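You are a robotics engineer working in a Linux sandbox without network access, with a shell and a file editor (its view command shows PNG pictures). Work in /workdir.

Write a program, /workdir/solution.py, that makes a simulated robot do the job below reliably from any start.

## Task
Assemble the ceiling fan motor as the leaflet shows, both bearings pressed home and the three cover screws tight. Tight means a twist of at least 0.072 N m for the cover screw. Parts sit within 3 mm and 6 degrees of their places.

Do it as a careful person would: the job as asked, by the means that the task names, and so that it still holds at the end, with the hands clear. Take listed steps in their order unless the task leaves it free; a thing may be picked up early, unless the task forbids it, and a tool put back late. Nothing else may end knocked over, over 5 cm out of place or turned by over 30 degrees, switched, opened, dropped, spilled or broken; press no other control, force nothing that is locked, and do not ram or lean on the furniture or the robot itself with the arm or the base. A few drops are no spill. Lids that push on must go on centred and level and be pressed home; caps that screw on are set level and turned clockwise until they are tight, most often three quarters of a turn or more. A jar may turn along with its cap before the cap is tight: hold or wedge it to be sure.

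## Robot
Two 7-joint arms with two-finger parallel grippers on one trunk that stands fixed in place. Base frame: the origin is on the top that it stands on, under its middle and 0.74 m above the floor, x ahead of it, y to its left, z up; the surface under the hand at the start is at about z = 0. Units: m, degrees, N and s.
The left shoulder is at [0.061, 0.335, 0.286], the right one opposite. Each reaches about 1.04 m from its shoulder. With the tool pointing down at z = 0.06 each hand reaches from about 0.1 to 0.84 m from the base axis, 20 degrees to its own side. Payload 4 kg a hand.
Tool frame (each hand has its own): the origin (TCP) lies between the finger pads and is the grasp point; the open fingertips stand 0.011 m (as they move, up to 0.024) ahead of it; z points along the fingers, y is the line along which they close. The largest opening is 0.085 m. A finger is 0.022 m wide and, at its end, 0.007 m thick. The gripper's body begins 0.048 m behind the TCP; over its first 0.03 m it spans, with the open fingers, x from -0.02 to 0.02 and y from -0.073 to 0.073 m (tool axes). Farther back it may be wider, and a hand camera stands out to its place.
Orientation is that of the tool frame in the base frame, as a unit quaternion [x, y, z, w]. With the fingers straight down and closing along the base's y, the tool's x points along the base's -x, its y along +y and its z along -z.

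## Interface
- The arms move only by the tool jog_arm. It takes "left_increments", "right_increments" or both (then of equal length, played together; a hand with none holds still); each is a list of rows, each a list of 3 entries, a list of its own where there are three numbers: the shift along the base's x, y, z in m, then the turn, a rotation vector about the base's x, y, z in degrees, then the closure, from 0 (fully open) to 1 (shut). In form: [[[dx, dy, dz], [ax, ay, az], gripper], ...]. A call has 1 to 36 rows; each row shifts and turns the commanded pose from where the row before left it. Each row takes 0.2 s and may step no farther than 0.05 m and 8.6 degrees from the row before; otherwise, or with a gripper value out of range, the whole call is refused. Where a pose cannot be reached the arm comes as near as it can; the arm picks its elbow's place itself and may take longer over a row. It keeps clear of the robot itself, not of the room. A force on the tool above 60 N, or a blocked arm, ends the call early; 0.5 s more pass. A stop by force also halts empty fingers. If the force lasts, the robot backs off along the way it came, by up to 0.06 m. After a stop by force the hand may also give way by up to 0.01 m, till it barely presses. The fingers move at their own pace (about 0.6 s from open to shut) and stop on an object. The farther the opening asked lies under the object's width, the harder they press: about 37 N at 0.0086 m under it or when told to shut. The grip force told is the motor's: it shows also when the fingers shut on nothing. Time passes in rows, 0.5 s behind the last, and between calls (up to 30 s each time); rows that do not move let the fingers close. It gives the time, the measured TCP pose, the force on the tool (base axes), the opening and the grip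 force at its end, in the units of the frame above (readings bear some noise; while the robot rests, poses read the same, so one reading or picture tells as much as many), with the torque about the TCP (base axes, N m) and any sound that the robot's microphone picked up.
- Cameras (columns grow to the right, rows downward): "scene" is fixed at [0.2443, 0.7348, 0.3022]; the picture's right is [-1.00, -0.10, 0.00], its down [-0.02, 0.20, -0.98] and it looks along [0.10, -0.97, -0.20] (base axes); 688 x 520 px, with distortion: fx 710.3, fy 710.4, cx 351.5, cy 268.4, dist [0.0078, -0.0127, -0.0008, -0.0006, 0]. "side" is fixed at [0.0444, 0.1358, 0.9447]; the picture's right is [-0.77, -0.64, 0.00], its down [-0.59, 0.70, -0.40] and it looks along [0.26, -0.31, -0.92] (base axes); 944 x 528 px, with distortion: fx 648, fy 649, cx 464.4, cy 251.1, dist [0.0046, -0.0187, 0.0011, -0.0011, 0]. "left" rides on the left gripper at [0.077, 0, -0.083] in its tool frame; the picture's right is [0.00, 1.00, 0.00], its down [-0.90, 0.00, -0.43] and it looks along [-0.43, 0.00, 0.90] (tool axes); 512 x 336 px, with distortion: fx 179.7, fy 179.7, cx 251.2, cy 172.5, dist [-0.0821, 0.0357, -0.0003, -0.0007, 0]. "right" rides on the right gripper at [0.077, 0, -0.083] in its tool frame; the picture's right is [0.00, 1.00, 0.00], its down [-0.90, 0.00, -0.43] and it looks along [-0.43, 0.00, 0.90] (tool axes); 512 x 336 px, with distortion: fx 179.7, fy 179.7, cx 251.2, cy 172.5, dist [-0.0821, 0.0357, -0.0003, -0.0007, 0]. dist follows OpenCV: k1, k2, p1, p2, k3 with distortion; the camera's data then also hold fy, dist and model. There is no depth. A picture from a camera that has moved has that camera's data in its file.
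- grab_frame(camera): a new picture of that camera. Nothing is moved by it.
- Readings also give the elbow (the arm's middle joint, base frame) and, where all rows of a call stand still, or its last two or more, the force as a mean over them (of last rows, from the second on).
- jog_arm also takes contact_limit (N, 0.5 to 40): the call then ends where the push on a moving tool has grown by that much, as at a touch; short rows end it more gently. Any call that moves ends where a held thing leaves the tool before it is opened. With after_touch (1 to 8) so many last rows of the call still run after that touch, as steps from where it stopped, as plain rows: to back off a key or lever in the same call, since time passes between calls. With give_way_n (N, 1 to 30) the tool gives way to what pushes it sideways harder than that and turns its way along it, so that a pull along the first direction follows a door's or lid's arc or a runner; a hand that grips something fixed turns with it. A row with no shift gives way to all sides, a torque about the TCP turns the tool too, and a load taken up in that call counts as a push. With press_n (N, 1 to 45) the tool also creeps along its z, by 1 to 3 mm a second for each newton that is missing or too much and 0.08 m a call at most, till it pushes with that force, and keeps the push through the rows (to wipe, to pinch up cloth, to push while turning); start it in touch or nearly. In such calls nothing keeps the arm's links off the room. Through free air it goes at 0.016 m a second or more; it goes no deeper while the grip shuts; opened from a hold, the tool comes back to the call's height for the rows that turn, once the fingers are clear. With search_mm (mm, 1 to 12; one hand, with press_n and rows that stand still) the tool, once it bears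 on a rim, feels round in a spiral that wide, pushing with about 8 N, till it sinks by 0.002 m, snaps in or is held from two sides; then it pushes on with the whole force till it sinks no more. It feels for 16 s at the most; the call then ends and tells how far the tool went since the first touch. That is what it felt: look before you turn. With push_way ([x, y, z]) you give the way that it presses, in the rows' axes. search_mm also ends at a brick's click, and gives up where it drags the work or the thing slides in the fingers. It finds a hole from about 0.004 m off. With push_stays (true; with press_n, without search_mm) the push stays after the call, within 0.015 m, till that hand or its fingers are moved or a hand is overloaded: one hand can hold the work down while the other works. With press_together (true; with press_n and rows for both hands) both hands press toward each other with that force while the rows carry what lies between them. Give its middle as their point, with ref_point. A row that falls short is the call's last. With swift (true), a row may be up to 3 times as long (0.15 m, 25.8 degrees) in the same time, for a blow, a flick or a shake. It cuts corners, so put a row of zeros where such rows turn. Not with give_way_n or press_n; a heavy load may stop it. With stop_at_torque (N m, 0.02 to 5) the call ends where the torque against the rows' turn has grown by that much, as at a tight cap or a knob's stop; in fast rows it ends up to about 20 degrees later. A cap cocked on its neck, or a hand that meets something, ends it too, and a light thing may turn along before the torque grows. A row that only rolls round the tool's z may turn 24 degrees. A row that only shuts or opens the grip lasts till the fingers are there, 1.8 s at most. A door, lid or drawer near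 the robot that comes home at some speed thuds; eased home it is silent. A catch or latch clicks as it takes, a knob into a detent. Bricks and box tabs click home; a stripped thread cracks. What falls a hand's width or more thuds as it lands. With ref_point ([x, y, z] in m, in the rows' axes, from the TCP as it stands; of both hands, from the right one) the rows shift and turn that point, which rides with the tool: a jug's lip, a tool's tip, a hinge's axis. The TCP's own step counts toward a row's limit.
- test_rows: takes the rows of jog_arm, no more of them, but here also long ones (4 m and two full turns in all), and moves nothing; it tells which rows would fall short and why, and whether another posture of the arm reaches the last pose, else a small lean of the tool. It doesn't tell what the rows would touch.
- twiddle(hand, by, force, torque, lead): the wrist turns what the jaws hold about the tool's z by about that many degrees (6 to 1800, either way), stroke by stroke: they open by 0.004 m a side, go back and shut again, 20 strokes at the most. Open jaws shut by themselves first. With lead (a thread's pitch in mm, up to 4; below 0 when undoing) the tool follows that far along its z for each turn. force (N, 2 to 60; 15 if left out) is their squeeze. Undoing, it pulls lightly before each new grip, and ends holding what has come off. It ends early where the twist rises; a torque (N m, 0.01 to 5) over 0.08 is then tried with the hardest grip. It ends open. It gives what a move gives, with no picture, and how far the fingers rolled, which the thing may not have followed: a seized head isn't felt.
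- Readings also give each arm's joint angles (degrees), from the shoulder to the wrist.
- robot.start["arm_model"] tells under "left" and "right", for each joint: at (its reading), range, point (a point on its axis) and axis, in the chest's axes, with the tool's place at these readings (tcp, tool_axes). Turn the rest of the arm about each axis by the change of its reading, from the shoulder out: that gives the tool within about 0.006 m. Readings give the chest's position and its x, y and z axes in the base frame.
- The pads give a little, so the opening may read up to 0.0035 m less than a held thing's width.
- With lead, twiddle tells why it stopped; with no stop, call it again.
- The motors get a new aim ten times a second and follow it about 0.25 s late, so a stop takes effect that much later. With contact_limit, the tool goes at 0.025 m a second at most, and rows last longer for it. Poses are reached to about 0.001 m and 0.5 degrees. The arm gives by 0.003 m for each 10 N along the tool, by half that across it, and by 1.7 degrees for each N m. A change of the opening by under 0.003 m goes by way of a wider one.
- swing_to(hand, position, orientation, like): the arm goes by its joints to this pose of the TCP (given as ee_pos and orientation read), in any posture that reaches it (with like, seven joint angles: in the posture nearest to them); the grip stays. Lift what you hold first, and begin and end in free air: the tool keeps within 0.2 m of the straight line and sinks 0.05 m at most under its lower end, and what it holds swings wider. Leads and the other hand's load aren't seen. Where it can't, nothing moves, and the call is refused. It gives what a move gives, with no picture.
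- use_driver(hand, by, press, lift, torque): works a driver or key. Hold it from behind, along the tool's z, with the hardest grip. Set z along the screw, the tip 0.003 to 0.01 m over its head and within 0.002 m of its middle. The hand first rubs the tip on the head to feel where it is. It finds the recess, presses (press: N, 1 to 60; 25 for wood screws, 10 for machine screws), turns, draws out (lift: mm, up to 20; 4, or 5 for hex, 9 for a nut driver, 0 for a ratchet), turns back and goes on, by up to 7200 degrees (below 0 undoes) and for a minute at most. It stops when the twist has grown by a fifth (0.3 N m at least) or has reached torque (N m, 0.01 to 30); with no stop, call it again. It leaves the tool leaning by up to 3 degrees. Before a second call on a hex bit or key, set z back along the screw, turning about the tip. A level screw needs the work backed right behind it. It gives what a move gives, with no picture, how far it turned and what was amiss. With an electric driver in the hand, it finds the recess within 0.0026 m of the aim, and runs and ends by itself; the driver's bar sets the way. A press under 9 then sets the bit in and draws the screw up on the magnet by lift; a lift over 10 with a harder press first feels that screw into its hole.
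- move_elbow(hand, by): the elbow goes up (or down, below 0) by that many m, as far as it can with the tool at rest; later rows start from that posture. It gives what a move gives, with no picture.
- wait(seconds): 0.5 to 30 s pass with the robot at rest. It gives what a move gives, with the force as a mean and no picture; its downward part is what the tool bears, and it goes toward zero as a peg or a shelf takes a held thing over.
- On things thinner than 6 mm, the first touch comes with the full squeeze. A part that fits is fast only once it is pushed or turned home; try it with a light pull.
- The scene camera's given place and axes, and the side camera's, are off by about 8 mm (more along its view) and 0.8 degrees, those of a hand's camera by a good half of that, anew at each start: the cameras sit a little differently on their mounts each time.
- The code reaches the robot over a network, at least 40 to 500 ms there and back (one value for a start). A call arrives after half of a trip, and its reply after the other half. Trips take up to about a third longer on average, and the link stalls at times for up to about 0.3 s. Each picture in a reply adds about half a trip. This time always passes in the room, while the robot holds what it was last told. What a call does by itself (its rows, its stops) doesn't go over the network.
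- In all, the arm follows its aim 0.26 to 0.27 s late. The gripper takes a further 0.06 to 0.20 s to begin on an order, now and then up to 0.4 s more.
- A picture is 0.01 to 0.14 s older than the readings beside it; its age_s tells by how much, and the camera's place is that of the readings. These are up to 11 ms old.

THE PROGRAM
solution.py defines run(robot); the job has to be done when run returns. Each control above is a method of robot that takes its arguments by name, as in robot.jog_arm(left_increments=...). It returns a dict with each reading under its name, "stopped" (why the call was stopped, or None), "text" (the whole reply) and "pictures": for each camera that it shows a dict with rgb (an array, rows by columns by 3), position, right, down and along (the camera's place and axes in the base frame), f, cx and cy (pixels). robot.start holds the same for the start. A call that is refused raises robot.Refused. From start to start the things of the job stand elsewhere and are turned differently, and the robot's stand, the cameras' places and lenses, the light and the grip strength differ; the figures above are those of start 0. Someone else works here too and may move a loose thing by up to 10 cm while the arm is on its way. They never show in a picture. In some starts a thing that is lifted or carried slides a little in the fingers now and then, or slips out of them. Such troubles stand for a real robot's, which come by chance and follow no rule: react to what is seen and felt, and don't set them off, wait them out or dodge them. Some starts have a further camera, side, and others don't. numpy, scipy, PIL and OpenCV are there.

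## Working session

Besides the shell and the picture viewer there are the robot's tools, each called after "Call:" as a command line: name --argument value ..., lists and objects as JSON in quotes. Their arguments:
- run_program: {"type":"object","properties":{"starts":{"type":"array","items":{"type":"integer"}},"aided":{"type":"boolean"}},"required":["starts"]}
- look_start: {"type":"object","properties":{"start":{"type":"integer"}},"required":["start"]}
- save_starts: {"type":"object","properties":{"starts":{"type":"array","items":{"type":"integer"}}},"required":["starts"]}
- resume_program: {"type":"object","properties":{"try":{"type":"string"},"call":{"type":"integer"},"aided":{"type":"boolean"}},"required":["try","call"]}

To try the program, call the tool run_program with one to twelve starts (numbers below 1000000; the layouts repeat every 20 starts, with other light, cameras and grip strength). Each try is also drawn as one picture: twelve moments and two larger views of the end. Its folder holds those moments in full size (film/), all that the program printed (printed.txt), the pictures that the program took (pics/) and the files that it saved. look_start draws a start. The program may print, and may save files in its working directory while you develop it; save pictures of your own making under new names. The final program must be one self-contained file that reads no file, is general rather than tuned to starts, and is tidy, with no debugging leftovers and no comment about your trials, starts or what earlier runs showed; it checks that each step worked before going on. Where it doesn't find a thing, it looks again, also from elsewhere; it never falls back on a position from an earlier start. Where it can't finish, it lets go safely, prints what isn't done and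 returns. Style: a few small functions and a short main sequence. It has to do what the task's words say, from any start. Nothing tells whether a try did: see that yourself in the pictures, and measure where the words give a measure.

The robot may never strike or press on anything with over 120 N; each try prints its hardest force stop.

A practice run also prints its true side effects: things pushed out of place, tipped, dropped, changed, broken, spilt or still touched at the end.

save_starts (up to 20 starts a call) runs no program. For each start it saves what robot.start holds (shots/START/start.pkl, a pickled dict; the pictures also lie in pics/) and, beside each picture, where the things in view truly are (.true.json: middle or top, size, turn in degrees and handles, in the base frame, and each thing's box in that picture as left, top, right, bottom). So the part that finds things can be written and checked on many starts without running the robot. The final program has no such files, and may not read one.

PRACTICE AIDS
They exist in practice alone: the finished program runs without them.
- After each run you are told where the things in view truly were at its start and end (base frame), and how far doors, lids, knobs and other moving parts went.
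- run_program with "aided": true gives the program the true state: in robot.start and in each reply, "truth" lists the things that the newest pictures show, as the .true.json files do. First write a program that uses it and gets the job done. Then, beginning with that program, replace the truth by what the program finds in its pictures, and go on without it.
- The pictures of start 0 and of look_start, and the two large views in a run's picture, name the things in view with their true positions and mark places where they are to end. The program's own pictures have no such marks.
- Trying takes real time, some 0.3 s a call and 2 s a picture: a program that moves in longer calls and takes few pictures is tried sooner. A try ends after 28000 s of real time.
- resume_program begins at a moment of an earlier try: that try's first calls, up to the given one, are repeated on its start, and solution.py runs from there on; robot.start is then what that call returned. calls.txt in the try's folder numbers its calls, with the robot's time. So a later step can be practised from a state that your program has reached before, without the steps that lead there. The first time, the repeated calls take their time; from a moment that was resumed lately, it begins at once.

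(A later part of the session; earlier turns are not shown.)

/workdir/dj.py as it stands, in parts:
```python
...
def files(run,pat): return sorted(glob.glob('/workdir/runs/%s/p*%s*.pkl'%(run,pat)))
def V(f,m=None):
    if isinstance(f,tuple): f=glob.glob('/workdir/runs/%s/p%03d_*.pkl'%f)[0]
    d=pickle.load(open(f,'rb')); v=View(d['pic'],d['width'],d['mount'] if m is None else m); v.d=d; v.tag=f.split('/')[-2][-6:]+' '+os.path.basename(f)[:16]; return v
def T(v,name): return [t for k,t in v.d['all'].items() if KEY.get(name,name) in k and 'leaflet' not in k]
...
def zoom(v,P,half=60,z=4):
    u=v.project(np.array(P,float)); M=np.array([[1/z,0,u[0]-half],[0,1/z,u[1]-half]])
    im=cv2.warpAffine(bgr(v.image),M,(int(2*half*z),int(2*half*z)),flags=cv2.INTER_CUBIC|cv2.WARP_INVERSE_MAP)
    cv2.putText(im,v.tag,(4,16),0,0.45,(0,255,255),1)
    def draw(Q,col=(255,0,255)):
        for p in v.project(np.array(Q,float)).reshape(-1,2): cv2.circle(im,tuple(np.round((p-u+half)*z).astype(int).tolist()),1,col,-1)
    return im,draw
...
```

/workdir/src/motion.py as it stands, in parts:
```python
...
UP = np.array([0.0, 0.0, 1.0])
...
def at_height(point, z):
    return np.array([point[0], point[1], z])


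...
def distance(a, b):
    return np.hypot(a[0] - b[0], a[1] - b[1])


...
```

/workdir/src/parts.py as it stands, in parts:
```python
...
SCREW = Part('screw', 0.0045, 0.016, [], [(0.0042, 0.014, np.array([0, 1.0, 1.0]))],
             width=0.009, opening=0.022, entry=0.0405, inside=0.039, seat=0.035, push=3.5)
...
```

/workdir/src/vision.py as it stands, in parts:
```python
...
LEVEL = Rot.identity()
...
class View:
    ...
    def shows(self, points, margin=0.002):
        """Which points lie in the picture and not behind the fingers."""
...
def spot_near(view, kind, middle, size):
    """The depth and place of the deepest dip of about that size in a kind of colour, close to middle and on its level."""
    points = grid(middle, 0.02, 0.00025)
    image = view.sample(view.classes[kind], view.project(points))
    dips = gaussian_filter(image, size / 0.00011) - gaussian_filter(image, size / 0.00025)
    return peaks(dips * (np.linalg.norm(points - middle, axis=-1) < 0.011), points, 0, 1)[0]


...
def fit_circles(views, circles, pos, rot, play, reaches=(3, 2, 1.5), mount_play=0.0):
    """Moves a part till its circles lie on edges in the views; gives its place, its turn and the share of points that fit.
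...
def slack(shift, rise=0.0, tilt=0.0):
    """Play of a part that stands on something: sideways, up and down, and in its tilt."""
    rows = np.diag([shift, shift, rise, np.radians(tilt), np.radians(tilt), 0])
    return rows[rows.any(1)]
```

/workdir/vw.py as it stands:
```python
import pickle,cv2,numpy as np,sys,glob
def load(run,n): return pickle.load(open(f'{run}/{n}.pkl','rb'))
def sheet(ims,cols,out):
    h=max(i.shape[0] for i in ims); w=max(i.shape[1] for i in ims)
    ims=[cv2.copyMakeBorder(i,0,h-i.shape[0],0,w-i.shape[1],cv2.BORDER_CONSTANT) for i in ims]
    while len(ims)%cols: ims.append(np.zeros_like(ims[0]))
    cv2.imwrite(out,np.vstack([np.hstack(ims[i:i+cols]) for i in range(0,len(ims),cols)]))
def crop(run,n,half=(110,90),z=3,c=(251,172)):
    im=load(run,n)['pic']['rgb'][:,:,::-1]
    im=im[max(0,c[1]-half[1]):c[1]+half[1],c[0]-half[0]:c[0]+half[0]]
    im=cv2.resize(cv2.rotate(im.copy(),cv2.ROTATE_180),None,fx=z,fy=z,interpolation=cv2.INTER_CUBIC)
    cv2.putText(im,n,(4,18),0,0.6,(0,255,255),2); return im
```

```bash
cd /workdir && cat src/screws.py src/main.py src/dev.py src/main_dev.py src/main_drop.py
```

```text
FLANGE_TOP = 0.0429
DEEPEST_RECESS, TIGHT_RECESS, LOOSE_RECESS = 0.0435, 0.0458, 0.0496
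PROBES = np.vstack([np.zeros((2, 3)), circle_points(0.0022, 0, 6)[[0, 2, 4, 1, 3, 5]], circle_points(0.004, 0, 10)])
STROKE_START, TIGHT_TWIST = 135, 0.12


def hole_at(cell, number, z):
    """One of the three screw holes; the first faces away from the screw block."""
    return at_height(cell.centre, z) + HOLE_CIRCLE * toward(cell.holes + 120 * number)


def find_screw(cell):
    """The foot of the screw in the block that is farthest from the screwdriver."""
    cell.travel(cell.in_kit(BLOCK_AWAY, 0.02, 0.21), facing(cell.kit + 90 + cell.variation / 2))
    view = cell.look()
    for slot in SLOTS:
        paleness, head = spot_near(view, 'warmth', cell.in_kit(BLOCK_AWAY, slot, BLOCK_TOP - SLOT_DEPTH + 0.014), 0.002)
        if paleness > 0.04:
            cell.guesses[SCREW] = fit_circles([view], SCREW.circles, head - UP * 0.014, LEVEL, slack(0.001), (2, 1.5, 1.5))[0]
            return cell.guesses[SCREW]
    raise Trouble('no screw is to be seen in the block')


def pinch_screw(cell, foot, hand, along):
    """Takes a standing screw by its head, which comes to lie that far along the fingertips, and draws it out."""
    goal, back = foot + UP * 0.014 - hand.apply([along, 0, 0.0213]), -hand.apply(UP)
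    cell.opening = SCREW.opening
    cell.move(goal + 0.025 * back, hand)
    close_on(cell, SCREW, goal, hand, back)
    cell.hold(SCREW, foot, LEVEL)
    cell.held = cell.held[0] * [1, 0, 1], cell.held[1]
    if cell.rise(0.014) or cell.move(cell.pos + 0.1 * back, step=0.02) or not cell.holds(SCREW):
        raise Trouble('the screw did not come up')


def check_screw(cell, number):
    """A screw in its hole shows as a grey head over the brown cover."""
    view, points = cell.look(), grid(hole_at(cell, number, SCREW.seat + 0.014), 0.01, 0.0005)
    grey = gaussian_filter(view.sample(view.classes['grey'], view.project(points)), 4)[14:-14, 14:-14].max()
    if grey < 0.6:
        raise Trouble('the screw does not stand in its hole')
    return grey


def set_screw(cell, number):
    """The hand leans off the driver and then off the dome; at the first hole, which may lie close to the shoulder, it leans in."""
    lean, along, swivel = (-15, 0.004, 0) if number else (-4, 0.006, 180)
    foot, hand = find_screw(cell), facing(cell.kit + 90, lean)
    cell.move(foot - hand.apply([along, 0, 0.165]), hand)
    pinch_screw(cell, foot, hand, along)
    upright = carry(cell, SCREW, hole_at(cell, number, SCREW.seat), [cell.holes + 120 * number + swivel - cell.kit - 90])
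    cell.look()
    insert(cell, SCREW, hole_at(cell, number, 0), upright)
    cell.rise(0.03)
    check_screw(cell, number)


def note_tip(cell, tip):
    """Notes the held driver's tip in the tool frame; its axis runs from there through the TCP."""
    cell.held = tip, tipped_to(tip) * FLIP


def take_driver(cell):
    """Grips the driver upright over its hole and draws it out."""
    hand = facing(cell.kit)
    cell.opening = DRIVER.opening
    cell.travel(cell.in_kit(BLOCK_AWAY, 0.0, 0.22), facing(cell.kit + cell.variation / 2))
    cell.holder = fit_holder(cell.look(), [cell.in_kit(BLOCK_AWAY, slot, BLOCK_TOP) for slot in SLOTS])
    foot = at_height(cell.holder, DRIVER.seat)
    goal = foot + UP * (DRIVER.pinch + fingertip(DRIVER.width))
    cell.move(goal + UP * 0.07, hand)
    close_on(cell, DRIVER, goal, hand)
    cell.hold(DRIVER, foot, LEVEL)
    note_tip(cell, cell.held[0])
    if cell.rise(0.075):
        raise Trouble('the screwdriver did not come up')


def touch(cell, level):
    """Sinks the driver onto a surface of that height; notes and gives how much farther ahead its tip is than thought."""
    if not cell.sink(cell.foot[2] - level + 0.025, 3, 0.002) or not cell.holds(DRIVER):
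        raise Trouble('the screwdriver touches nothing')
    farther = cell.foot[2] - level - 0.0003
    note_tip(cell, cell.held[0] + UP * farther)
    return farther


def feel_tip(cell):
    """Measures where the held driver's tip is: how far ahead by a touch on the block, the rest from a picture."""
    carry(cell, DRIVER, cell.holder + 0.018 * toward(cell.kit + 90) + 0.003 * toward(cell.kit), [cell.kit], 'block')
    touch(cell, BLOCK_TOP)
    cell.rise(0.012)
    note_tip(cell, fit_tip(cell.look(), cell.held[0][2]))


def put_driver_back(cell):
    feel_tip(cell)
    cell.move(cell.pos + at_height(cell.holder - cell.foot, 0), step=0.006)
    insert(cell, DRIVER, cell.holder, turn('z', cell.kit))
    cell.fingers(DRIVER.opening)
    cell.rise(0.07)
    cell.remember(DRIVER, cell.holder)


def roll(cell, degrees, count, **options):
    """Turns the driver clockwise in count rows, giving way to the side force on its tip."""
    about_x, about_y, _ = cell.reading[cell.side + '_ft_torque']
    shift = 0.004 * np.array([-about_y, about_x, 0])
    return cell.play([[(shift / count).tolist(), [0, 0, -degrees / count], 1]] * count, **options)


def stroke(cell, recess):
    """Winds the wrist back, sets the bit in and turns it by three quarters, unless it misses or the twist rises.

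    Gives where the tip and the hand were on the way, and whether the twist rose.
    """
    azimuth = cell.azimuth(recess)
    headings = azimuth + np.linspace(wrap(heading_of(cell.rot) - azimuth), STROKE_START, 4)[1:]
    cell.play(cell.rows([pose[1:] for pose in upright_poses(cell.held, recess + UP * 0.007 - cell.bias, headings)], 0.006, 8.4))
    cell.aim(recess + UP * 0.005)
    cell.sink(0.012, 3)
    track, rose = [(cell.foot, cell.rot)], None
    for leeway in (0.0035, 0.0015, 0.0015):
        if rose or not DEEPEST_RECESS < cell.foot[2] < recess[2] + leeway:
            break
        rose = roll(cell, 90, 11, press_n=4, stop_at_torque=0.09)
        track.append((cell.foot, cell.rot))
    return track, rose


def snug(cell):
    """Turns on in small steps; tells whether the twist came up to tight and stayed there."""
    twists = [0.0]
    for _ in range(8):
        roll(cell, 4, 2, press_n=10)
        twists.append(cell.reading[cell.side + '_ft_torque'][2])
        if min(twists[-2:]) > TIGHT_TWIST:
            return True
    return False


def recentre(cell, track):
    """Over a whole stroke the supposed tip circles round the recess by as much as it is off; gives the recess."""
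    middle = np.mean([foot for foot, _ in track], 0)
    if len(track) == 4:
        note_tip(cell, cell.held[0] + np.mean([rot.inv().apply(at_height(middle - foot, 0)) for foot, rot in track], 0))
    return middle


def slid_by(cell, number, recess):
    """How far the driver has slid ahead in the fingers, by a touch on the cover beside the screw."""
    cell.rise(0.006)
    cell.move(cell.pos + 0.012 * toward(cell.holes + 120 * number + 90) + at_height(recess - cell.foot, 0), step=0.006)
    farther = touch(cell, FLANGE_TOP)
    cell.rise(0.017)
    return farther


def tighten(cell, number):
    """Drives a screw stroke by stroke; where a stroke takes it no deeper, the bit is set in just beside."""
    if not cell.holds(DRIVER):
        view_motor(cell, UPPER.circles, UPPER.seat, 0.075)
        take_driver(cell)
        feel_tip(cell)
    recess, misses = hole_at(cell, number, LOOSE_RECESS), 0
    carry(cell, DRIVER, recess)
    for _ in range(50):
        if not cell.holds(DRIVER) or cell.held[0][2] > 0.15 or np.hypot(*cell.held[0][:2]) > 0.007:
            raise Trouble('the screwdriver has slid in the fingers')
        track, rose = stroke(cell, recess + PROBES[misses])
        depth = cell.foot[2]
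        if rose and FLANGE_TOP - 0.0005 < depth < TIGHT_RECESS and snug(cell):
            return cell.rise(0.035)
        cell.rise(0.007 + max(recess[2] - depth, 0))
        slid = 0
        if misses % 4 == 0 and not (len(track) == 4 and -0.0017 < depth - recess[2] < -0.0002):
            slid = slid_by(cell, number, recess)
            recess[2] += max(-slid, 0)
        if len(track) > 1 and DEEPEST_RECESS < depth - slid < recess[2] - 0.0002:
            recess, misses = at_height(recentre(cell, track), depth - slid), 0
        elif abs(slid) < 0.001:
            misses += 1
        if misses == len(PROBES):
            break
    raise Trouble('the bit does not turn the screw')


def return_driver(cell):
    if cell.holds(DRIVER):
        put_driver_back(cell)
    views = [cell.look_at(at_height(cell.holder, 0.12), 0.1, swivel, -10) for swivel in (-45, 45)]
    if not sightings(views, DRIVER, at_height(cell.holder, DRIVER.seat), 0.012, 0.002, 1):
        raise Trouble('the screwdriver does not stand in its hole')


def free_hand(cell, part):
    """After trouble: puts back what is still in the hand, lets go and rises."""
    if part and cell.held and cell.width > part.width / 2:
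        for _ in range(3 if part is DRIVER else 0):
            cell.rise(0.03)
            with suppress(Trouble):
                return put_driver_back(cell)
        set_down(cell, part)
    cell.release(part.opening if part else cell.opening)
    cell.rise(0.05)


def work(cell, step, part):
    """Does a step; after trouble it starts anew, looking and gripping from other sides. Tells whether it was done."""
    for variation in (0, 30, -30, 50, 0, 15, -15, -50):
        cell.variation = variation
        try:
            step(cell)
            return True
        except (Trouble, cell.robot.Refused) as trouble:
            print('Trouble:', trouble)
            free_hand(cell, part)
    return False


STEPS = [('find the parts', survey, None),
         ('press the black bearing home', fit_black_bearing, BLACK),
         ('fit the rotor ring', fit_ring, RING),
         ('fit the stator', fit_stator, STATOR),
         ('press the red bearing home', fit_red_bearing, RED),
         ('fit the upper cover', fit_upper_cover, UPPER),
         *[(f'set screw {n + 1}', partial(set_screw, number=n), SCREW) for n in range(3)],
         *[(f'tighten screw {n + 1}', partial(tighten, number=n), DRIVER) for n in range(3)],
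         ('put the screwdriver back', return_driver, DRIVER),
         ('fit the dust seal', fit_seal, SEAL)]


def run(robot):
    cell = Cell(robot)
    for index, (_, step, part) in enumerate(STEPS):
        if not work(cell, step, part):
            print('Not done:', '; '.join(name for name, _, _ in STEPS[index:]))
            break
    else:
        print('The motor is assembled.')
    cell.move(at_height(cell.pos, max(cell.pos[2], 0.3)))


import pickle, time, sys, functools, traceback
TRUTH = {}; LOG = open('log.txt', 'w', buffering=1); COUNT = [0]; CELL = [None]
np.set_printoptions(precision=4, suppress=True, linewidth=200)
def log(*a):
    print('%6.1f' % (CELL[0].reading['t'] if CELL[0] else 0), *a, file=LOG)
def say(*a):
    print(*a); log('>>>', *a)
def callers(n=3):
    out = []; f = sys._getframe(2)
    while f and len(out) < n:
        if not f.f_code.co_name.startswith(('<', '_', 'spy')): out.append(f.f_code.co_name)
        f = f.f_back
    return out
def note(r):
    ts = r.get('truth') or []
    if any(t['name'] == 'cover screw' for t in ts):
        for k in [k for k in TRUTH if k.startswith('cover screw')]: del TRUTH[k]
    for i, t in enumerate(ts): TRUTH[t['name'] + (str(i) if t['name'] == 'cover screw' else '')] = t
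KEY = {'small black bearing': 'black bear', 'rotor ring': 'rotor', 'stator': 'wound', 'large red bearing': 'red bear', 'upper cover': 'upper', 'dust seal': 'seal', 'lower cover': 'lower', 'screw': 'cover screw', 'screwdriver': 'screwdr'}
def true(name):
    return [t for k, t in TRUTH.items() if KEY.get(name, name) in k and 'leaflet' not in k]
def versus(part, pos, rot):
    ts = true(part.name)
    if not ts: return ''
    mid = pos + rot.apply(UP) * part.height / 2
    t = min(ts, key=lambda t: np.linalg.norm(mid - t['centre']))
    return 'err %s tilt %.1f/%s' % (np.round(1000 * (mid - t['centre']), 1), tilt_of(rot), t['tilt'])
class Spy:
    def __init__(self, robot): self._r = robot; self.calls = 0
    def __getattr__(self, name):
        f = getattr(self._r, name)
        if name in ('start', 'Refused'): return f
        def spy(**k):
            r = f(**k); self.calls += 1; c = CELL[0]
            if name != 'test_rows': note(r)
            if name in ('wait', 'grab_frame') and r.get('heard'): log('#%d' % self.calls, name, "[0, 0, 0] {'heard': '%s'}" % r['heard'])
            if name == 'grab_frame':
                COUNT[0] += 1; tag = 'p%03d_%s' % (COUNT[0], '_'.join(n for n in callers(5) if n not in ('look', 'look_at'))[:40])
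                pickle.dump({'pic': r['pictures'][k['camera']], 'pos': c.pos, 'quat': c.rot.as_quat(), 'width': c.width, 'all': dict(TRUTH), 'mount': c.mount.copy(), 'held': c.held, 'centre': c.centre, 'kit': c.kit}, open(tag + '.pkl', 'wb'))
                log('#%d' % self.calls, tag)
            elif name not in ('test_rows', 'wait') and (r.get('stopped') or r.get('heard') or set(k) & {'press_n', 'by'}):
                log('#%d' % self.calls, '/'.join(callers(4)[1:]), ' '.join('%s=%s' % (a[:6], b) for a, b in k.items() if 'incr' not in a and a not in ('push_way', 'hand')), r['right_ee_pos'], 'F', r['right_contact_force'], 'T', r['right_ft_torque'], 'w', r['right_grip_width'], (r.get('stopped') or '').split(';')[0].replace('the force on the tool changed by as much as was asked', 'touch').replace(' (right hand)', '').replace('stopped in ', '')[:170],
                    {a: b for a, b in r.items() if not a.startswith(('left', 'right', 'chest', 'stopped')) and a not in ('t', 'text', 'pictures', 'truth')})
            return r
        return spy
def traced(owner, name, show):
    f = owner[name] if isinstance(owner, dict) else getattr(owner, name)
    def spy(*a, **k):
        try: r = f(*a, **k)
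        except Trouble as e:
            log(name, 'TROUBLE', e)
            raise
        log(name, show(r, *a, **k)); return r
    if isinstance(owner, dict): owner[name] = spy
    else: setattr(owner, name, spy)
G = globals()
traced(G, 'fit_circles', lambda r, v, c, p, *a, **k: '%s shift %s tilt %.1f q %.2f' % (callers(1), np.round(1000 * (r[0] - p), 1), tilt_of(r[1]), r[2]))
traced(G, 'find', lambda r, c, part: '%s %s %s' % (part.name, r[0], versus(part, *r)))
traced(G, 'look_in_hand', lambda r, c, part: '%s held %s %s w %.4f %s' % (part.name, np.round(1000 * c.held[0], 1), np.round(c.held[1].apply(UP), 3), c.width, versus(part, c.foot, c.rot * c.held[1])))
traced(G, 'pick', lambda r, c, part, *a, **k: '%s hand roll %d tilt %d' % (part.name, wrap(heading_of(c.rot) - c.azimuth(c.pos)), tilt_of(c.rot)))
traced(G, 'insert', lambda r, c, part, t, u: part.name)
traced(G, 'press', lambda r, *a, **k: 'excess %.4f' % r)
traced(G, 'view_motor', lambda r, c, *a, **k: '%s %s yaws %s' % (c.centre, versus(LOWER, c.centre, LEVEL), [t['yaw'] for t in true('lower') + true('upper')]))
traced(G, 'view_shaft', lambda r, c: 'shaft off %s holes %.1f true %s' % (np.round(1000 * (r - at_height(c.centre, SHAFT_TOP)), 1), c.holes, [t['yaw'] for t in true('lower')]))
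traced(G, 'hole_angle', lambda r, *a: '%.2f off %.2f' % (r, wrap(r - (CELL[0].holes or 0), 120)))
traced(G, 'calibrate', lambda r, c: '%s mount %s %s' % (versus(LOWER, c.centre, LEVEL), np.round(1000 * c.mount[:3], 1), np.round(np.degrees(c.mount[3:]), 2)))
traced(Cell, 'aim', lambda r, c, p: 'miss %s' % np.round(1000 * (c.foot - p), 1))
_sink = Cell.sink
def sink(c, *a, **k):
    r = _sink(c, *a, **k)
    if c.held: log('   sunk: foot', c.foot, 'F', c.reading['right_contact_force'], 'T', c.reading['right_ft_torque'])
    return r
Cell.sink = sink
traced(G, 'find_screw', lambda r, c: '%s %s' % (r, versus(SCREW, r, LEVEL)))
traced(G, 'pinch_screw', lambda r, c, *a: 'held %s w %.4f' % (np.round(1000 * c.held[0], 1), c.width))
def nearest_screw(p):
    return [(t['centre'], t['tilt']) for t in sorted(true('screw'), key=lambda t: distance(t['centre'], p))[:1]]
traced(G, 'check_screw', lambda r, c, n: 'seen %.2f %s %s' % (r, versus(SCREW, hole_at(c, n, SCREW.seat), LEVEL), nearest_screw(hole_at(c, n, 0))))
traced(G, 'fit_holder', lambda r, *a: '%s' % r)
traced(G, 'take_driver', lambda r, c: 'held %s w %.4f' % (np.round(1000 * c.held[0], 1), c.width))
traced(G, 'feel_tip', lambda r, c: 'held %s w %.4f true mid %s' % (np.round(1000 * c.held[0], 1), c.width, [np.round(1000 * c.rot.inv().apply(t['centre'] - c.pos - c.bias), 1) for t in true('screwdriver')]))
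def peek(c):
    if not c.robot.start.get('truth'): return ''
    note(c.robot._r.grab_frame(camera='right')); c.robot.calls += 1
    d = true('screwdriver'); sc = sorted(true('screw'), key=lambda t: distance(t['centre'], c.foot))[:1]
    return 'mid %s screw %s' % (d and np.round(1000 * c.rot.inv().apply(d[0]['centre'] - c.pos - c.bias), 1), [(np.round(1000 * (t['centre'] - at_height(c.foot, 0))).tolist(), t['yaw'], t['tilt']) for t in sc])
traced(G, 'stroke', lambda r, c, p: 'z %s off %s rose %d tip %s j7 %d %s' % (np.round([1000 * f[2] for f, _ in r[0]], 1), np.round(1000 * (np.mean([f for f, _ in r[0]], 0) - p)[:2], 1), bool(r[1]), np.round(1000 * c.held[0], 1), c.reading['right_joint angles'][6], peek(c)))
traced(G, 'snug', lambda r, c: '%s T %s %s' % (r, c.reading['right_ft_torque'], peek(c)))
traced(G, 'touch', lambda r, c, l: '%.1f' % (1000 * r))
traced(G, 'close_on', lambda r, c, part, goal, *a: '%s miss %s w %.4f grip %s' % (part.name, np.round(1000 * (c.foot - goal), 1), c.width, c.reading['right_grip_force']))
traced(G, 'set_down', lambda r, c, part: part.name)
_init = Cell.__init__
def init(c, robot):
    _init(c, robot); CELL[0] = c
Cell.__init__ = init
_work, T0 = work, time.time()
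def work(cell, step, part):
    name = [s[0] for s in STEPS if s[1] is step][0]
    def logged(cell):
        try: step(cell)
        except Trouble as e:
            log('TROUBLE in', name, ':', e); print('[%s]' % name, end=' '); raise
    ok = _work(cell, logged, part)
    log('=====', name, ok, cell.sound, 'call', cell.robot.calls, 'real', round(time.time() - T0))
    state = {k: v for k, v in vars(cell).items() if k not in ('robot', 'reading', 'idle_arm')}
    for k in ('guesses', 'obstacles'): state[k] = {getattr(a, 'name', a): b for a, b in state[k].items()}
    pickle.dump(state, open('state%02d.pk' % [s[0] for s in STEPS].index(name), 'wb'))
    return ok

def restore(robot, path):
    cell = Cell.__new__(Cell); CELL[0] = cell
    cell.robot, cell.reading = robot, robot.start
    state = pickle.load(open(path, 'rb'))
    parts = {p.name: p for p in (LOWER, BLACK, RING, STATOR, RED, UPPER, SEAL, SCREW, DRIVER)}
    for k in ('guesses', 'obstacles'): state[k] = {parts.get(a, a): b for a, b in state[k].items()}
    cell.looks = 8; vars(cell).update(state)
    return cell
def show(c, tag, pic=True):
    r = c.reading
    if pic: note(c.robot._r.grab_frame(camera='right'))
    d = true('screwdriver'); sc = sorted(true('screw'), key=lambda t: distance(t['centre'], c.foot))[:1]
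    say('%5.1f %s foot' % (r['t'], tag), np.round(1000 * (c.foot - [*c.aimed[:2], 0]), 1), 'j7', r['right_joint angles'][6], 'F', r['right_contact_force'], 'T', r['right_ft_torque'],
        'mid', d and np.round(1000 * c.rot.inv().apply(d[0]['centre'] - c.pos - c.bias), 1), [(t['centre'][2], t['yaw'], t['tilt']) for t in sc], (r['stopped'] or '')[:60], r.get('heard') or '')


_run = run
def run(robot):
    try: _run(Spy(robot))
    except Exception: say(traceback.format_exc()[-600:])
    say('t', CELL[0].reading['t'], 'real', round(time.time() - T0))


def quick_motor(cell):
    survey(cell)
    views = view_motor(cell, LOWER.circles)
    cell.holes = hole_angle(views, cell.centre, LEVEL, LOWER.height, LIGHTER)
    def cover(cell):
        place(cell, UPPER, cell.centre, cell.holes + np.array([0, 120, 240]))
    STEPS.append(('cover', cover, UPPER))
    work(cell, cover, UPPER)
    cell.motor_is((LOWER.radius, 0.045), (0.067, 0.058), (0.022, 0.078), (0.01, SHAFT_TOP))
    view_motor(cell, UPPER.circles, UPPER.seat, 0.075)
    cell.holes = cell.kit + 180 + wrap(cell.holes - cell.kit - 180, 120)
    cell.variation = 0


def drop_one(cell, number, rng):
    lean, along, swivel = (-15, 0.004, 0) if number else (-4, 0.006, 180)
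    foot, hand = find_screw(cell), facing(cell.kit + 90, lean)
    cell.move(foot - hand.apply([along, 0, 0.165]), hand)
    goal, back = foot + UP * 0.014 - hand.apply([along, 0, 0.0213]), -hand.apply(UP)
    cell.opening = SCREW.opening
    cell.move(goal + 0.025 * back, hand)
    close_on(cell, SCREW, goal, hand, back)
    cell.hold(SCREW, foot, LEVEL)
    cell.rise(0.014)
    far = rng.random() < 0.35
    cell.move(cell.pos + (0.1 if far else rng.uniform(0.02, 0.1)) * back, step=0.02)
    if far:
        goal, hand = cell.choose(upright_poses(cell.held, hole_at(cell, number, SCREW.seat), [cell.holes + 120 * number + swivel - cell.kit - 90]), None, 0.045, 'motor')
        poses = cell.route(goal + UP * 0.045, hand)
        cell.play(cell.rows(poses[:int(len(poses) * rng.uniform(0.15, 1))], 0.021))
    where = cell.foot
    cell.release(0.014); cell.rest(8); cell.rise(0.03)
    return where


def kit_xy(cell, p):
    d = np.subtract(p, cell.centre)
    return [int(1000 * d @ toward(cell.kit)), int(1000 * d @ toward(cell.kit + 90)), int(1000 * p[2])]


def wide(cell, where, swivel):
    return cell.look_at(at_height(where, 0.03), 0.16, swivel)


def near(cell, where, swivel):
    return cell.look_at(np.array(where), 0.09, swivel)


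def run(robot):
    cell = Cell(Spy(robot))
    rng = np.random.default_rng(int(1e4 * abs(robot.start['right_ee_pos'][0] + robot.start['right_contact_force'][0] + robot.start['left_contact_force'][1])))
    try:
        quick_motor(cell)
        seen = []
        for number in range(3):
            try:
                where = drop_one(cell, number, rng)
            except Trouble as e:
                say('trouble', e); cell.release(0.022); cell.rise(0.1); continue
            for swivel in (-60, 60): wide(cell, where, swivel)
            new = [t for t in true('screw') if (t['tilt'] > 20) and all(distance(t['centre'], s) > 0.004 for s in seen)]
            say('drop', kit_xy(cell, where), [(kit_xy(cell, t['centre']), t['tilt']) for t in new])
            for t in new[:1]:
                seen.append(t['centre'])
                for swivel in (-75, 0, 75):
                    try: near(cell, t['centre'], swivel)
                    except Trouble as e: say(e)
    except Exception: say(traceback.format_exc()[-600:])
```

```bash
cd /workdir && cat t26.py dj.py lg.sh st.sh ed.py; ls runs | tail -50
```

```text
from dj import *
from scipy.ndimage import grey_dilation, grey_erosion
def changes(before, after, points):
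    a, b = (np.log(v.sample(v.image, v.project(points)).clip(0) + 20) for v in (before, after))
    a, b = (gaussian_filter(i, (1, 1, 0)) for i in (a, b))
    b = b - gaussian_filter(b - a, (15, 15, 0))
    d = np.maximum(b - grey_dilation(a, (3, 3, 1)), grey_erosion(a, (3, 3, 1)) - b).clip(0)
    return gaussian_filter(np.linalg.norm(d, axis=-1), 2) * before.shows(points, 0.004) * after.shows(points, 0.004), b
if __name__=='__main__':
  ims=[]
  for d in sorted(glob.glob('/workdir/runs/024_*')):
    r=os.path.basename(d); fs=files(r,'find_screw')
    a,b=V(fs[0]),V(fs[2]); c=a.d['centre']; k=a.d['kit']
    P=grid(c+0.12*toward(k)+0.04*toward(k+90)+UP*0.025,0.13,0.001)
    ch,im=changes(a,b,P)
    print(r,np.round(1000*(a.eye-b.eye),1),[(round(float(s),3),int(1000*(q-c)@toward(k)),int(1000*(q-c)@toward(k+90))) for s,q in peaks(ch,P,0.01,6)],[( int(1000*(np.subtract(t['centre'],c))@toward(k)),int(1000*(np.subtract(t['centre'],c))@toward(k+90)),int(1000*t['centre'][2])) for t in T(b,'screw') if t['centre'][2]!=0.041])
    ims+= [bgr((np.exp(im)-20)*1.3), bgr(np.repeat(ch[...,None],3,-1)*2000)]
  sheet(ims,6,'/workdir/v/a.png')
import sys,glob,pickle,os,time
for f in ('motion','vision','parts'): exec(open('/workdir/src/%s.py'%f).read())
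from vw import sheet
np.set_printoptions(precision=4,suppress=True,linewidth=170)
KEY = {'small black bearing': 'black bear', 'rotor ring': 'rotor', 'stator': 'wound', 'large red bearing': 'red bear', 'upper cover': 'upper', 'dust seal': 'seal', 'lower cover': 'lower', 'screw': 'cover screw', 'screwdriver': 'screwdr'}
def files(run,pat): return sorted(glob.glob('/workdir/runs/%s/p*%s*.pkl'%(run,pat)))
def V(f,m=None):
    if isinstance(f,tuple): f=glob.glob('/workdir/runs/%s/p%03d_*.pkl'%f)[0]
    d=pickle.load(open(f,'rb')); v=View(d['pic'],d['width'],d['mount'] if m is None else m); v.d=d; v.tag=f.split('/')[-2][-6:]+' '+os.path.basename(f)[:16]; return v
def T(v,name): return [t for k,t in v.d['all'].items() if KEY.get(name,name) in k and 'leaflet' not in k]
def bgr(a): return np.clip(a,0,255).astype(np.uint8)[...,::-1].copy()
def full(v):
    im=bgr(v.image); cv2.putText(im,v.tag,(4,16),0,0.5,(0,255,255),1); return im
def zoom(v,P,half=60,z=4):
    u=v.project(np.array(P,float)); M=np.array([[1/z,0,u[0]-half],[0,1/z,u[1]-half]])
    im=cv2.warpAffine(bgr(v.image),M,(int(2*half*z),int(2*half*z)),flags=cv2.INTER_CUBIC|cv2.WARP_INVERSE_MAP)
    cv2.putText(im,v.tag,(4,16),0,0.45,(0,255,255),1)
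    def draw(Q,col=(255,0,255)):
        for p in v.project(np.array(Q,float)).reshape(-1,2): cv2.circle(im,tuple(np.round((p-u+half)*z).astype(int).tolist()),1,col,-1)
    return im,draw
def held(v):
    R=Rot.from_quat(v.d['quat']); return v.tool_pos+R.apply(v.d['held'][0]), R*v.d['held'][1]
if __name__=='__main__':
    sheet([full(V((a.split(':')[0],int(n)))) for a in sys.argv[2:] for n in a.split(':')[1].split(',')],int(sys.argv[1]),'/workdir/v/a.png')
#!/bin/bash
# lg.sh run start from to [n]
grep -v "^ *[0-9.]* aim\|TROUBLE in\|text: t\|fit_circles \['\(view_motor\|screws_near\|stator_pose\|measure\)" runs/$1_start$2/log.txt | sed -n "/$3/,/$4/p" | sed 's/_logged.*//; s/ {}$//; s/move\/sink\/sink contac=/sink /' | cut -c1-${6:-190} | head -${5:-60}
#!/bin/bash
# st.sh run start [range] : driver phase summary; plain strokes are shown as dots
sed -n '/===== set screw 3/,$p' runs/$1_start$2/log.txt | grep -E "^ *[0-9.]+ (stroke|snug|touch|feel_tip|TROUBLE|=====|insert|set_down)" | sed 's/stroke z //; s/screw \[(\[/s /; s/\.0,/,/g; s/\.0\]/]/g; s/)\]$//; s/  */ /g; s/rose 0 //; s/True call.*//; s/ j7 [-0-9]*//' | cut -c1-150 | awk -v all="$4" '{ if (all=="" && $0 ~ /^ ?[0-9.]+ \[[0-9.]+ [0-9.]+ [0-9.]+ [0-9.]+ ?\] off/ && prev) {printf "%s ", $5; d=1} else { if (d) print ""; d=0; print; }; prev = ($0 ~ /^ ?[0-9.]+ \[[0-9.]+ [0-9.]+ [0-9.]+ [0-9.]+ ?\] off/) }' | sed -n "${3:-1,60}p"
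def sub(path, old, new, count=1):
    path = '/workdir/src/%s.py' % path
    s = open(path).read()
    assert old in s, (path, old)
    open(path, 'w').write(s.replace(old, new, count))
def between(path, a, b, new):
    path = '/workdir/src/%s.py' % path
    s = open(path).read()
    i = s.index(a); j = s.index(b, i) if b else len(s)
    open(path, 'w').write(s[:i] + new + s[j:])
017_start7
017_start8
018_start0
019_start0
020_start0
021_start29
021_start31
021_start34
021_start8
022_start0
022_start18
022_start2
022_start23
022_start26
022_start29
022_start30
022_start31
022_start34
022_start35
022_start36
022_start8
023_start0
023_start1
023_start12
023_start18
023_start2
023_start23
023_start26
023_start29
023_start31
023_start35
023_start36
023_start8
024_start0
024_start1
024_start12
024_start18
024_start2
024_start23
024_start26
024_start29
024_start31
024_start35
024_start36
024_start8
025_start0
025_start18
025_start23
025_start29
025_start8
```

```bash
cd /workdir && cat > t27.py <<'EOF'
from dj import *
def head_near(view, guess):
    paleness, head = spot_near(view, 'warmth', guess, 0.002)
    foot, _, q = fit_circles([view], SCREW.circles, head - UP * 0.014, LEVEL, slack(0.001), (2, 1.5, 1.5))
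    return paleness, head, foot, q
rng=np.random.default_rng(0)
ims=[]; E=[]
for d in sorted(glob.glob('/workdir/runs/023_*')):
    r=os.path.basename(d)
    for f in files(r,'view_motor_tighten')[:2]:
        v=V(f); c=v.d['centre']
        for t in T(v,'screw'):
            p=np.array(t['centre'])
            if abs(distance(p,c)-0.0745)>0.006: continue
            head=at_height(p,p[2]+0.006)
            # skip heads hidden by the dome
            e=v.eye-head; out=(head-at_height(c,head[2]))/0.0745
            slope=-(e@out)/e[2]
            g=at_height(head,0.049)+at_height(rng.normal(size=3)*0.004,0)
            pal,h,foot,q=head_near(v,g)
            print(r,os.path.basename(f)[:4],'z %.3f tilt %2d slope %.2f pal %.3f'%(p[2],t['tilt'],slope,pal),np.round(1000*(h-head)[:2],1),np.round(1000*(foot-head)[:2],1),'q %.2f'%q, v.shows(head[None]))
            if len(ims)<36:
                im,draw=zoom(v,head,20,5); draw([h]); ims.append(im)
sheet(ims,9,'/workdir/v/a.png')
EOF
python t27.py
```

```text
023_start0 p056 z 0.043 tilt  0 slope 0.46 pal 0.108 [ 1.  -0.3] [ 1.6 -0.8] q 0.52 [False]
023_start0 p056 z 0.043 tilt  0 slope 0.23 pal 0.138 [-0.6  0.1] [-1.  -0.4] q 0.19 [ True]
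023_start0 p056 z 0.043 tilt  0 slope 0.35 pal 0.104 [-1.  -0.7] [-0.9 -2. ] q 0.35 [ True]
023_start0 p057 z 0.043 tilt  0 slope 0.28 pal 0.154 [-0.1 -0.2] [-1.1  0. ] q 0.68 [ True]
023_start0 p057 z 0.043 tilt  0 slope 0.52 pal 0.124 [-2.3  2.4] [-2.8  3.1] q 0.25 [ True]
023_start0 p057 z 0.043 tilt  0 slope 0.26 pal 0.145 [-1.2 -0.2] [-1.9 -1.2] q 0.38 [ True]
023_start1 p068 z 0.043 tilt  0 slope 0.45 pal 0.103 [ 0.6 -0.1] [ 1.3 -0.9] q 0.48 [ True]
023_start1 p068 z 0.043 tilt  0 slope 0.19 pal 0.145 [-0.8  0.1] [-0.7  0.3] q 0.27 [ True]
023_start1 p068 z 0.044 tilt  0 slope 0.35 pal 0.098 [-0.4 -0.6] [ 0.1 -0.2] q 0.45 [ True]
023_start1 p069 z 0.043 tilt  0 slope 0.25 pal 0.157 [0.1 0.7] [1.4 0.5] q 0.42 [ True]
023_start1 p069 z 0.043 tilt  0 slope 0.50 pal 0.143 [-1.8  2.7] [-2.   3.1] q 0.35 [ True]
023_start1 p069 z 0.044 tilt  0 slope 0.24 pal 0.135 [ 0.2 -0.6] [0.3 0.5] q 0.42 [ True]
023_start12 p057 z 0.043 tilt  0 slope 0.45 pal 0.137 [ 1.9 -0.3] [ 2.6 -0.5] q 0.32 [ True]
023_start12 p057 z 0.045 tilt 44 slope 0.20 pal 0.106 [ 2.  -1.3] [ 2.8 -2.1] q 0.07 [ True]
023_start12 p057 z 0.043 tilt  0 slope 0.33 pal 0.106 [1.1 0.4] [1.1 0.8] q 0.45 [ True]
023_start12 p058 z 0.043 tilt  0 slope 0.26 pal 0.174 [0.7 0.3] [0.3 0.5] q 0.36 [ True]
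023_start12 p058 z 0.045 tilt 44 slope 0.52 pal 0.109 [10.5 15.8] [10.5 15.8] q 0.00 [ True]
023_start12 p058 z 0.043 tilt  0 slope 0.22 pal 0.132 [ 0.9 -0.3] [1.1 0.1] q 0.26 [ True]
023_start18 p056 z 0.043 tilt  0 slope 0.43 pal 0.110 [1.6 0.6] [1.6 0.9] q 0.28 [ True]
023_start18 p056 z 0.043 tilt  0 slope 0.16 pal 0.158 [0. 0.] [0.3 0.3] q 0.29 [ True]
023_start18 p056 z 0.043 tilt  0 slope 0.36 pal 0.094 [ 1.3 -0.7] [1.5 0.4] q 0.51 [ True]
023_start18 p057 z 0.043 tilt  0 slope 0.28 pal 0.163 [1.  1.1] [0.5 1.8] q 0.34 [ True]
023_start18 p057 z 0.043 tilt  0 slope 0.49 pal 0.111 [8.6 7.5] [8.6 7.5] q 0.00 [False]
023_start18 p057 z 0.043 tilt  0 slope 0.18 pal 0.134 [ 0.9 -0. ] [1.1 0.7] q 0.38 [ True]
023_start23 p056 z 0.043 tilt  0 slope 0.26 pal 0.130 [-1.2 -0.5] [-1.7 -0.7] q 0.29 [ True]
023_start23 p056 z 0.043 tilt  0 slope 0.24 pal 0.153 [-1.3 -0.6] [-1.1 -1.5] q 0.09 [ True]
023_start23 p056 z 0.043 tilt  0 slope 0.49 pal 0.103 [-1.1 -1.5] [-0.7 -1.1] q 0.28 [ True]
023_start23 p057 z 0.043 tilt  0 slope 0.45 pal 0.135 [0.2 0.7] [-1.1  0.5] q 0.42 [ True]
023_start23 p057 z 0.043 tilt  0 slope 0.36 pal 0.148 [-1.9  0. ] [-1.  -0.5] q 0.23 [ True]
023_start23 p057 z 0.043 tilt  0 slope 0.19 pal 0.123 [-1.1 -0. ] [-1.4  0.4] q 0.55 [ True]
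023_start26 p068 z 0.043 tilt  0 slope 0.29 pal 0.124 [0.1 0.5] [-0.3  0.5] q 0.20 [ True]
023_start26 p068 z 0.043 tilt  0 slope 0.24 pal 0.149 [-0.9  0.2] [-1. -0.] q 0.06 [ True]
023_start26 p068 z 0.043 tilt  0 slope 0.50 pal 0.098 [ 0.9 -1.1] [ 1.5 -1.3] q 0.25 [ True]
023_start26 p069 z 0.043 tilt  0 slope 0.50 pal 0.140 [1.4 1.8] [0.6 1.8] q 0.35 [ True]
023_start26 p069 z 0.043 tilt  0 slope 0.37 pal 0.164 [-0.4  0.7] [0.5 0.1] q 0.23 [ True]
023_start26 p069 z 0.043 tilt  0 slope 0.17 pal 0.100 [ 1.1 -0.1] [0.5 0.5] q 0.35 [ True]
023_start29 p056 z 0.043 tilt  0 slope 0.26 pal 0.139 [-0.8 -1.2] [-1.4 -1.1] q 0.57 [ True]
023_start29 p056 z 0.043 tilt  0 slope 0.22 pal 0.152 [-0.3 -0.8] [-0.6 -0.8] q 0.15 [ True]
023_start29 p056 z 0.043 tilt  0 slope 0.48 pal 0.077 [-0.2 -0.8] [-0.4 -0.6] q 0.28 [ True]
023_start29 p057 z 0.043 tilt  0 slope 0.46 pal 0.149 [0.4 0.9] [0.2 1.5] q 0.38 [ True]
023_start29 p057 z 0.043 tilt  0 slope 0.35 pal 0.160 [-1.8  0.4] [-2.5  0.9] q 0.33 [ True]
023_start29 p057 z 0.043 tilt  0 slope 0.17 pal 0.117 [-1.   1.5] [-1.3  0.8] q 0.72 [ True]
023_start31 p056 z 0.043 tilt  0 slope 0.45 pal 0.119 [ 1.1 -0.7] [ 0.8 -1.6] q 0.30 [False]
023_start31 p056 z 0.043 tilt 26 slope 0.18 pal 0.130 [ 2.4 -2.7] [ 2.2 -3. ] q 0.15 [ True]
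023_start31 p056 z 0.043 tilt  0 slope 0.33 pal 0.095 [-0.6 -1. ] [-0.3  0.1] q 0.30 [ True]
023_start31 p057 z 0.043 tilt  0 slope 0.25 pal 0.167 [-0.6 -0.9] [-0.9 -0.9] q 0.56 [ True]
023_start31 p057 z 0.043 tilt 26 slope 0.48 pal 0.132 [-2.7  1.4] [-2.7  1.7] q 0.22 [ True]
023_start31 p057 z 0.043 tilt  0 slope 0.24 pal 0.140 [-0.6 -1. ] [-0.6 -0.6] q 0.47 [ True]
023_start35 p056 z 0.043 tilt  0 slope 0.46 pal 0.093 [0.8 0.1] [0.7 0.4] q 0.30 [ True]
023_start35 p056 z 0.043 tilt  0 slope 0.16 pal 0.147 [-2.4  1. ] [-2.   1.1] q 0.24 [ True]
023_start35 p056 z 0.043 tilt  0 slope 0.35 pal 0.113 [-0.4 -0.7] [-0.1  1. ] q 0.68 [ True]
023_start35 p057 z 0.043 tilt  0 slope 0.27 pal 0.150 [ 0.2 -0. ] [-1.5 -0. ] q 0.53 [ True]
023_start35 p057 z 0.043 tilt  0 slope 0.48 pal 0.130 [-1.3  1.1] [-1.4  2. ] q 0.30 [ True]
023_start35 p057 z 0.043 tilt  0 slope 0.22 pal 0.136 [-0.1 -0.9] [ 0.2 -0.6] q 0.44 [ True]
023_start36 p062 z 0.043 tilt  0 slope 0.48 pal 0.098 [0.1 0.3] [-0.1  0.1] q 0.38 [ True]
023_start36 p062 z 0.043 tilt  0 slope 0.17 pal 0.142 [0.1 0.3] [-0.  0.] q 0.30 [ True]
023_start36 p062 z 0.043 tilt  0 slope 0.32 pal 0.089 [-1.9 -0.3] [-2.8 -1.4] q 0.25 [ True]
023_start36 p063 z 0.043 tilt  0 slope 0.23 pal 0.171 [-1.1  0.4] [-2.   0.5] q 0.77 [ True]
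023_start36 p063 z 0.043 tilt  0 slope 0.54 pal 0.131 [-1.   1.4] [-1.7  1.2] q 0.16 [ True]
023_start36 p063 z 0.043 tilt  0 slope 0.24 pal 0.145 [-1.4  0.5] [-1.   1.3] q 0.49 [ True]
023_start8 p056 z 0.043 tilt  0 slope 0.32 pal 0.123 [ 0.2 -1.2] [ 1.2 -1.2] q 0.21 [ True]
023_start8 p056 z 0.043 tilt  0 slope 0.20 pal 0.115 [-0.1 -1. ] [-0.1 -1. ] q 0.00 [ True]
023_start8 p056 z 0.043 tilt  0 slope 0.46 pal 0.117 [-1.2 -1.4] [-1.  -1.2] q 0.23 [False]
023_start8 p057 z 0.043 tilt  0 slope 0.39 pal 0.136 [ 0.1 -1.5] [-0.6 -1.3] q 0.51 [ True]
023_start8 p057 z 0.043 tilt  0 slope 0.39 pal 0.125 [-1.7  0. ] [-1.9  0.6] q 0.19 [ True]
023_start8 p057 z 0.043 tilt  0 slope 0.19 pal 0.121 [-0.9 -1.4] [-0.8 -0.7] q 0.38 [ True]
```

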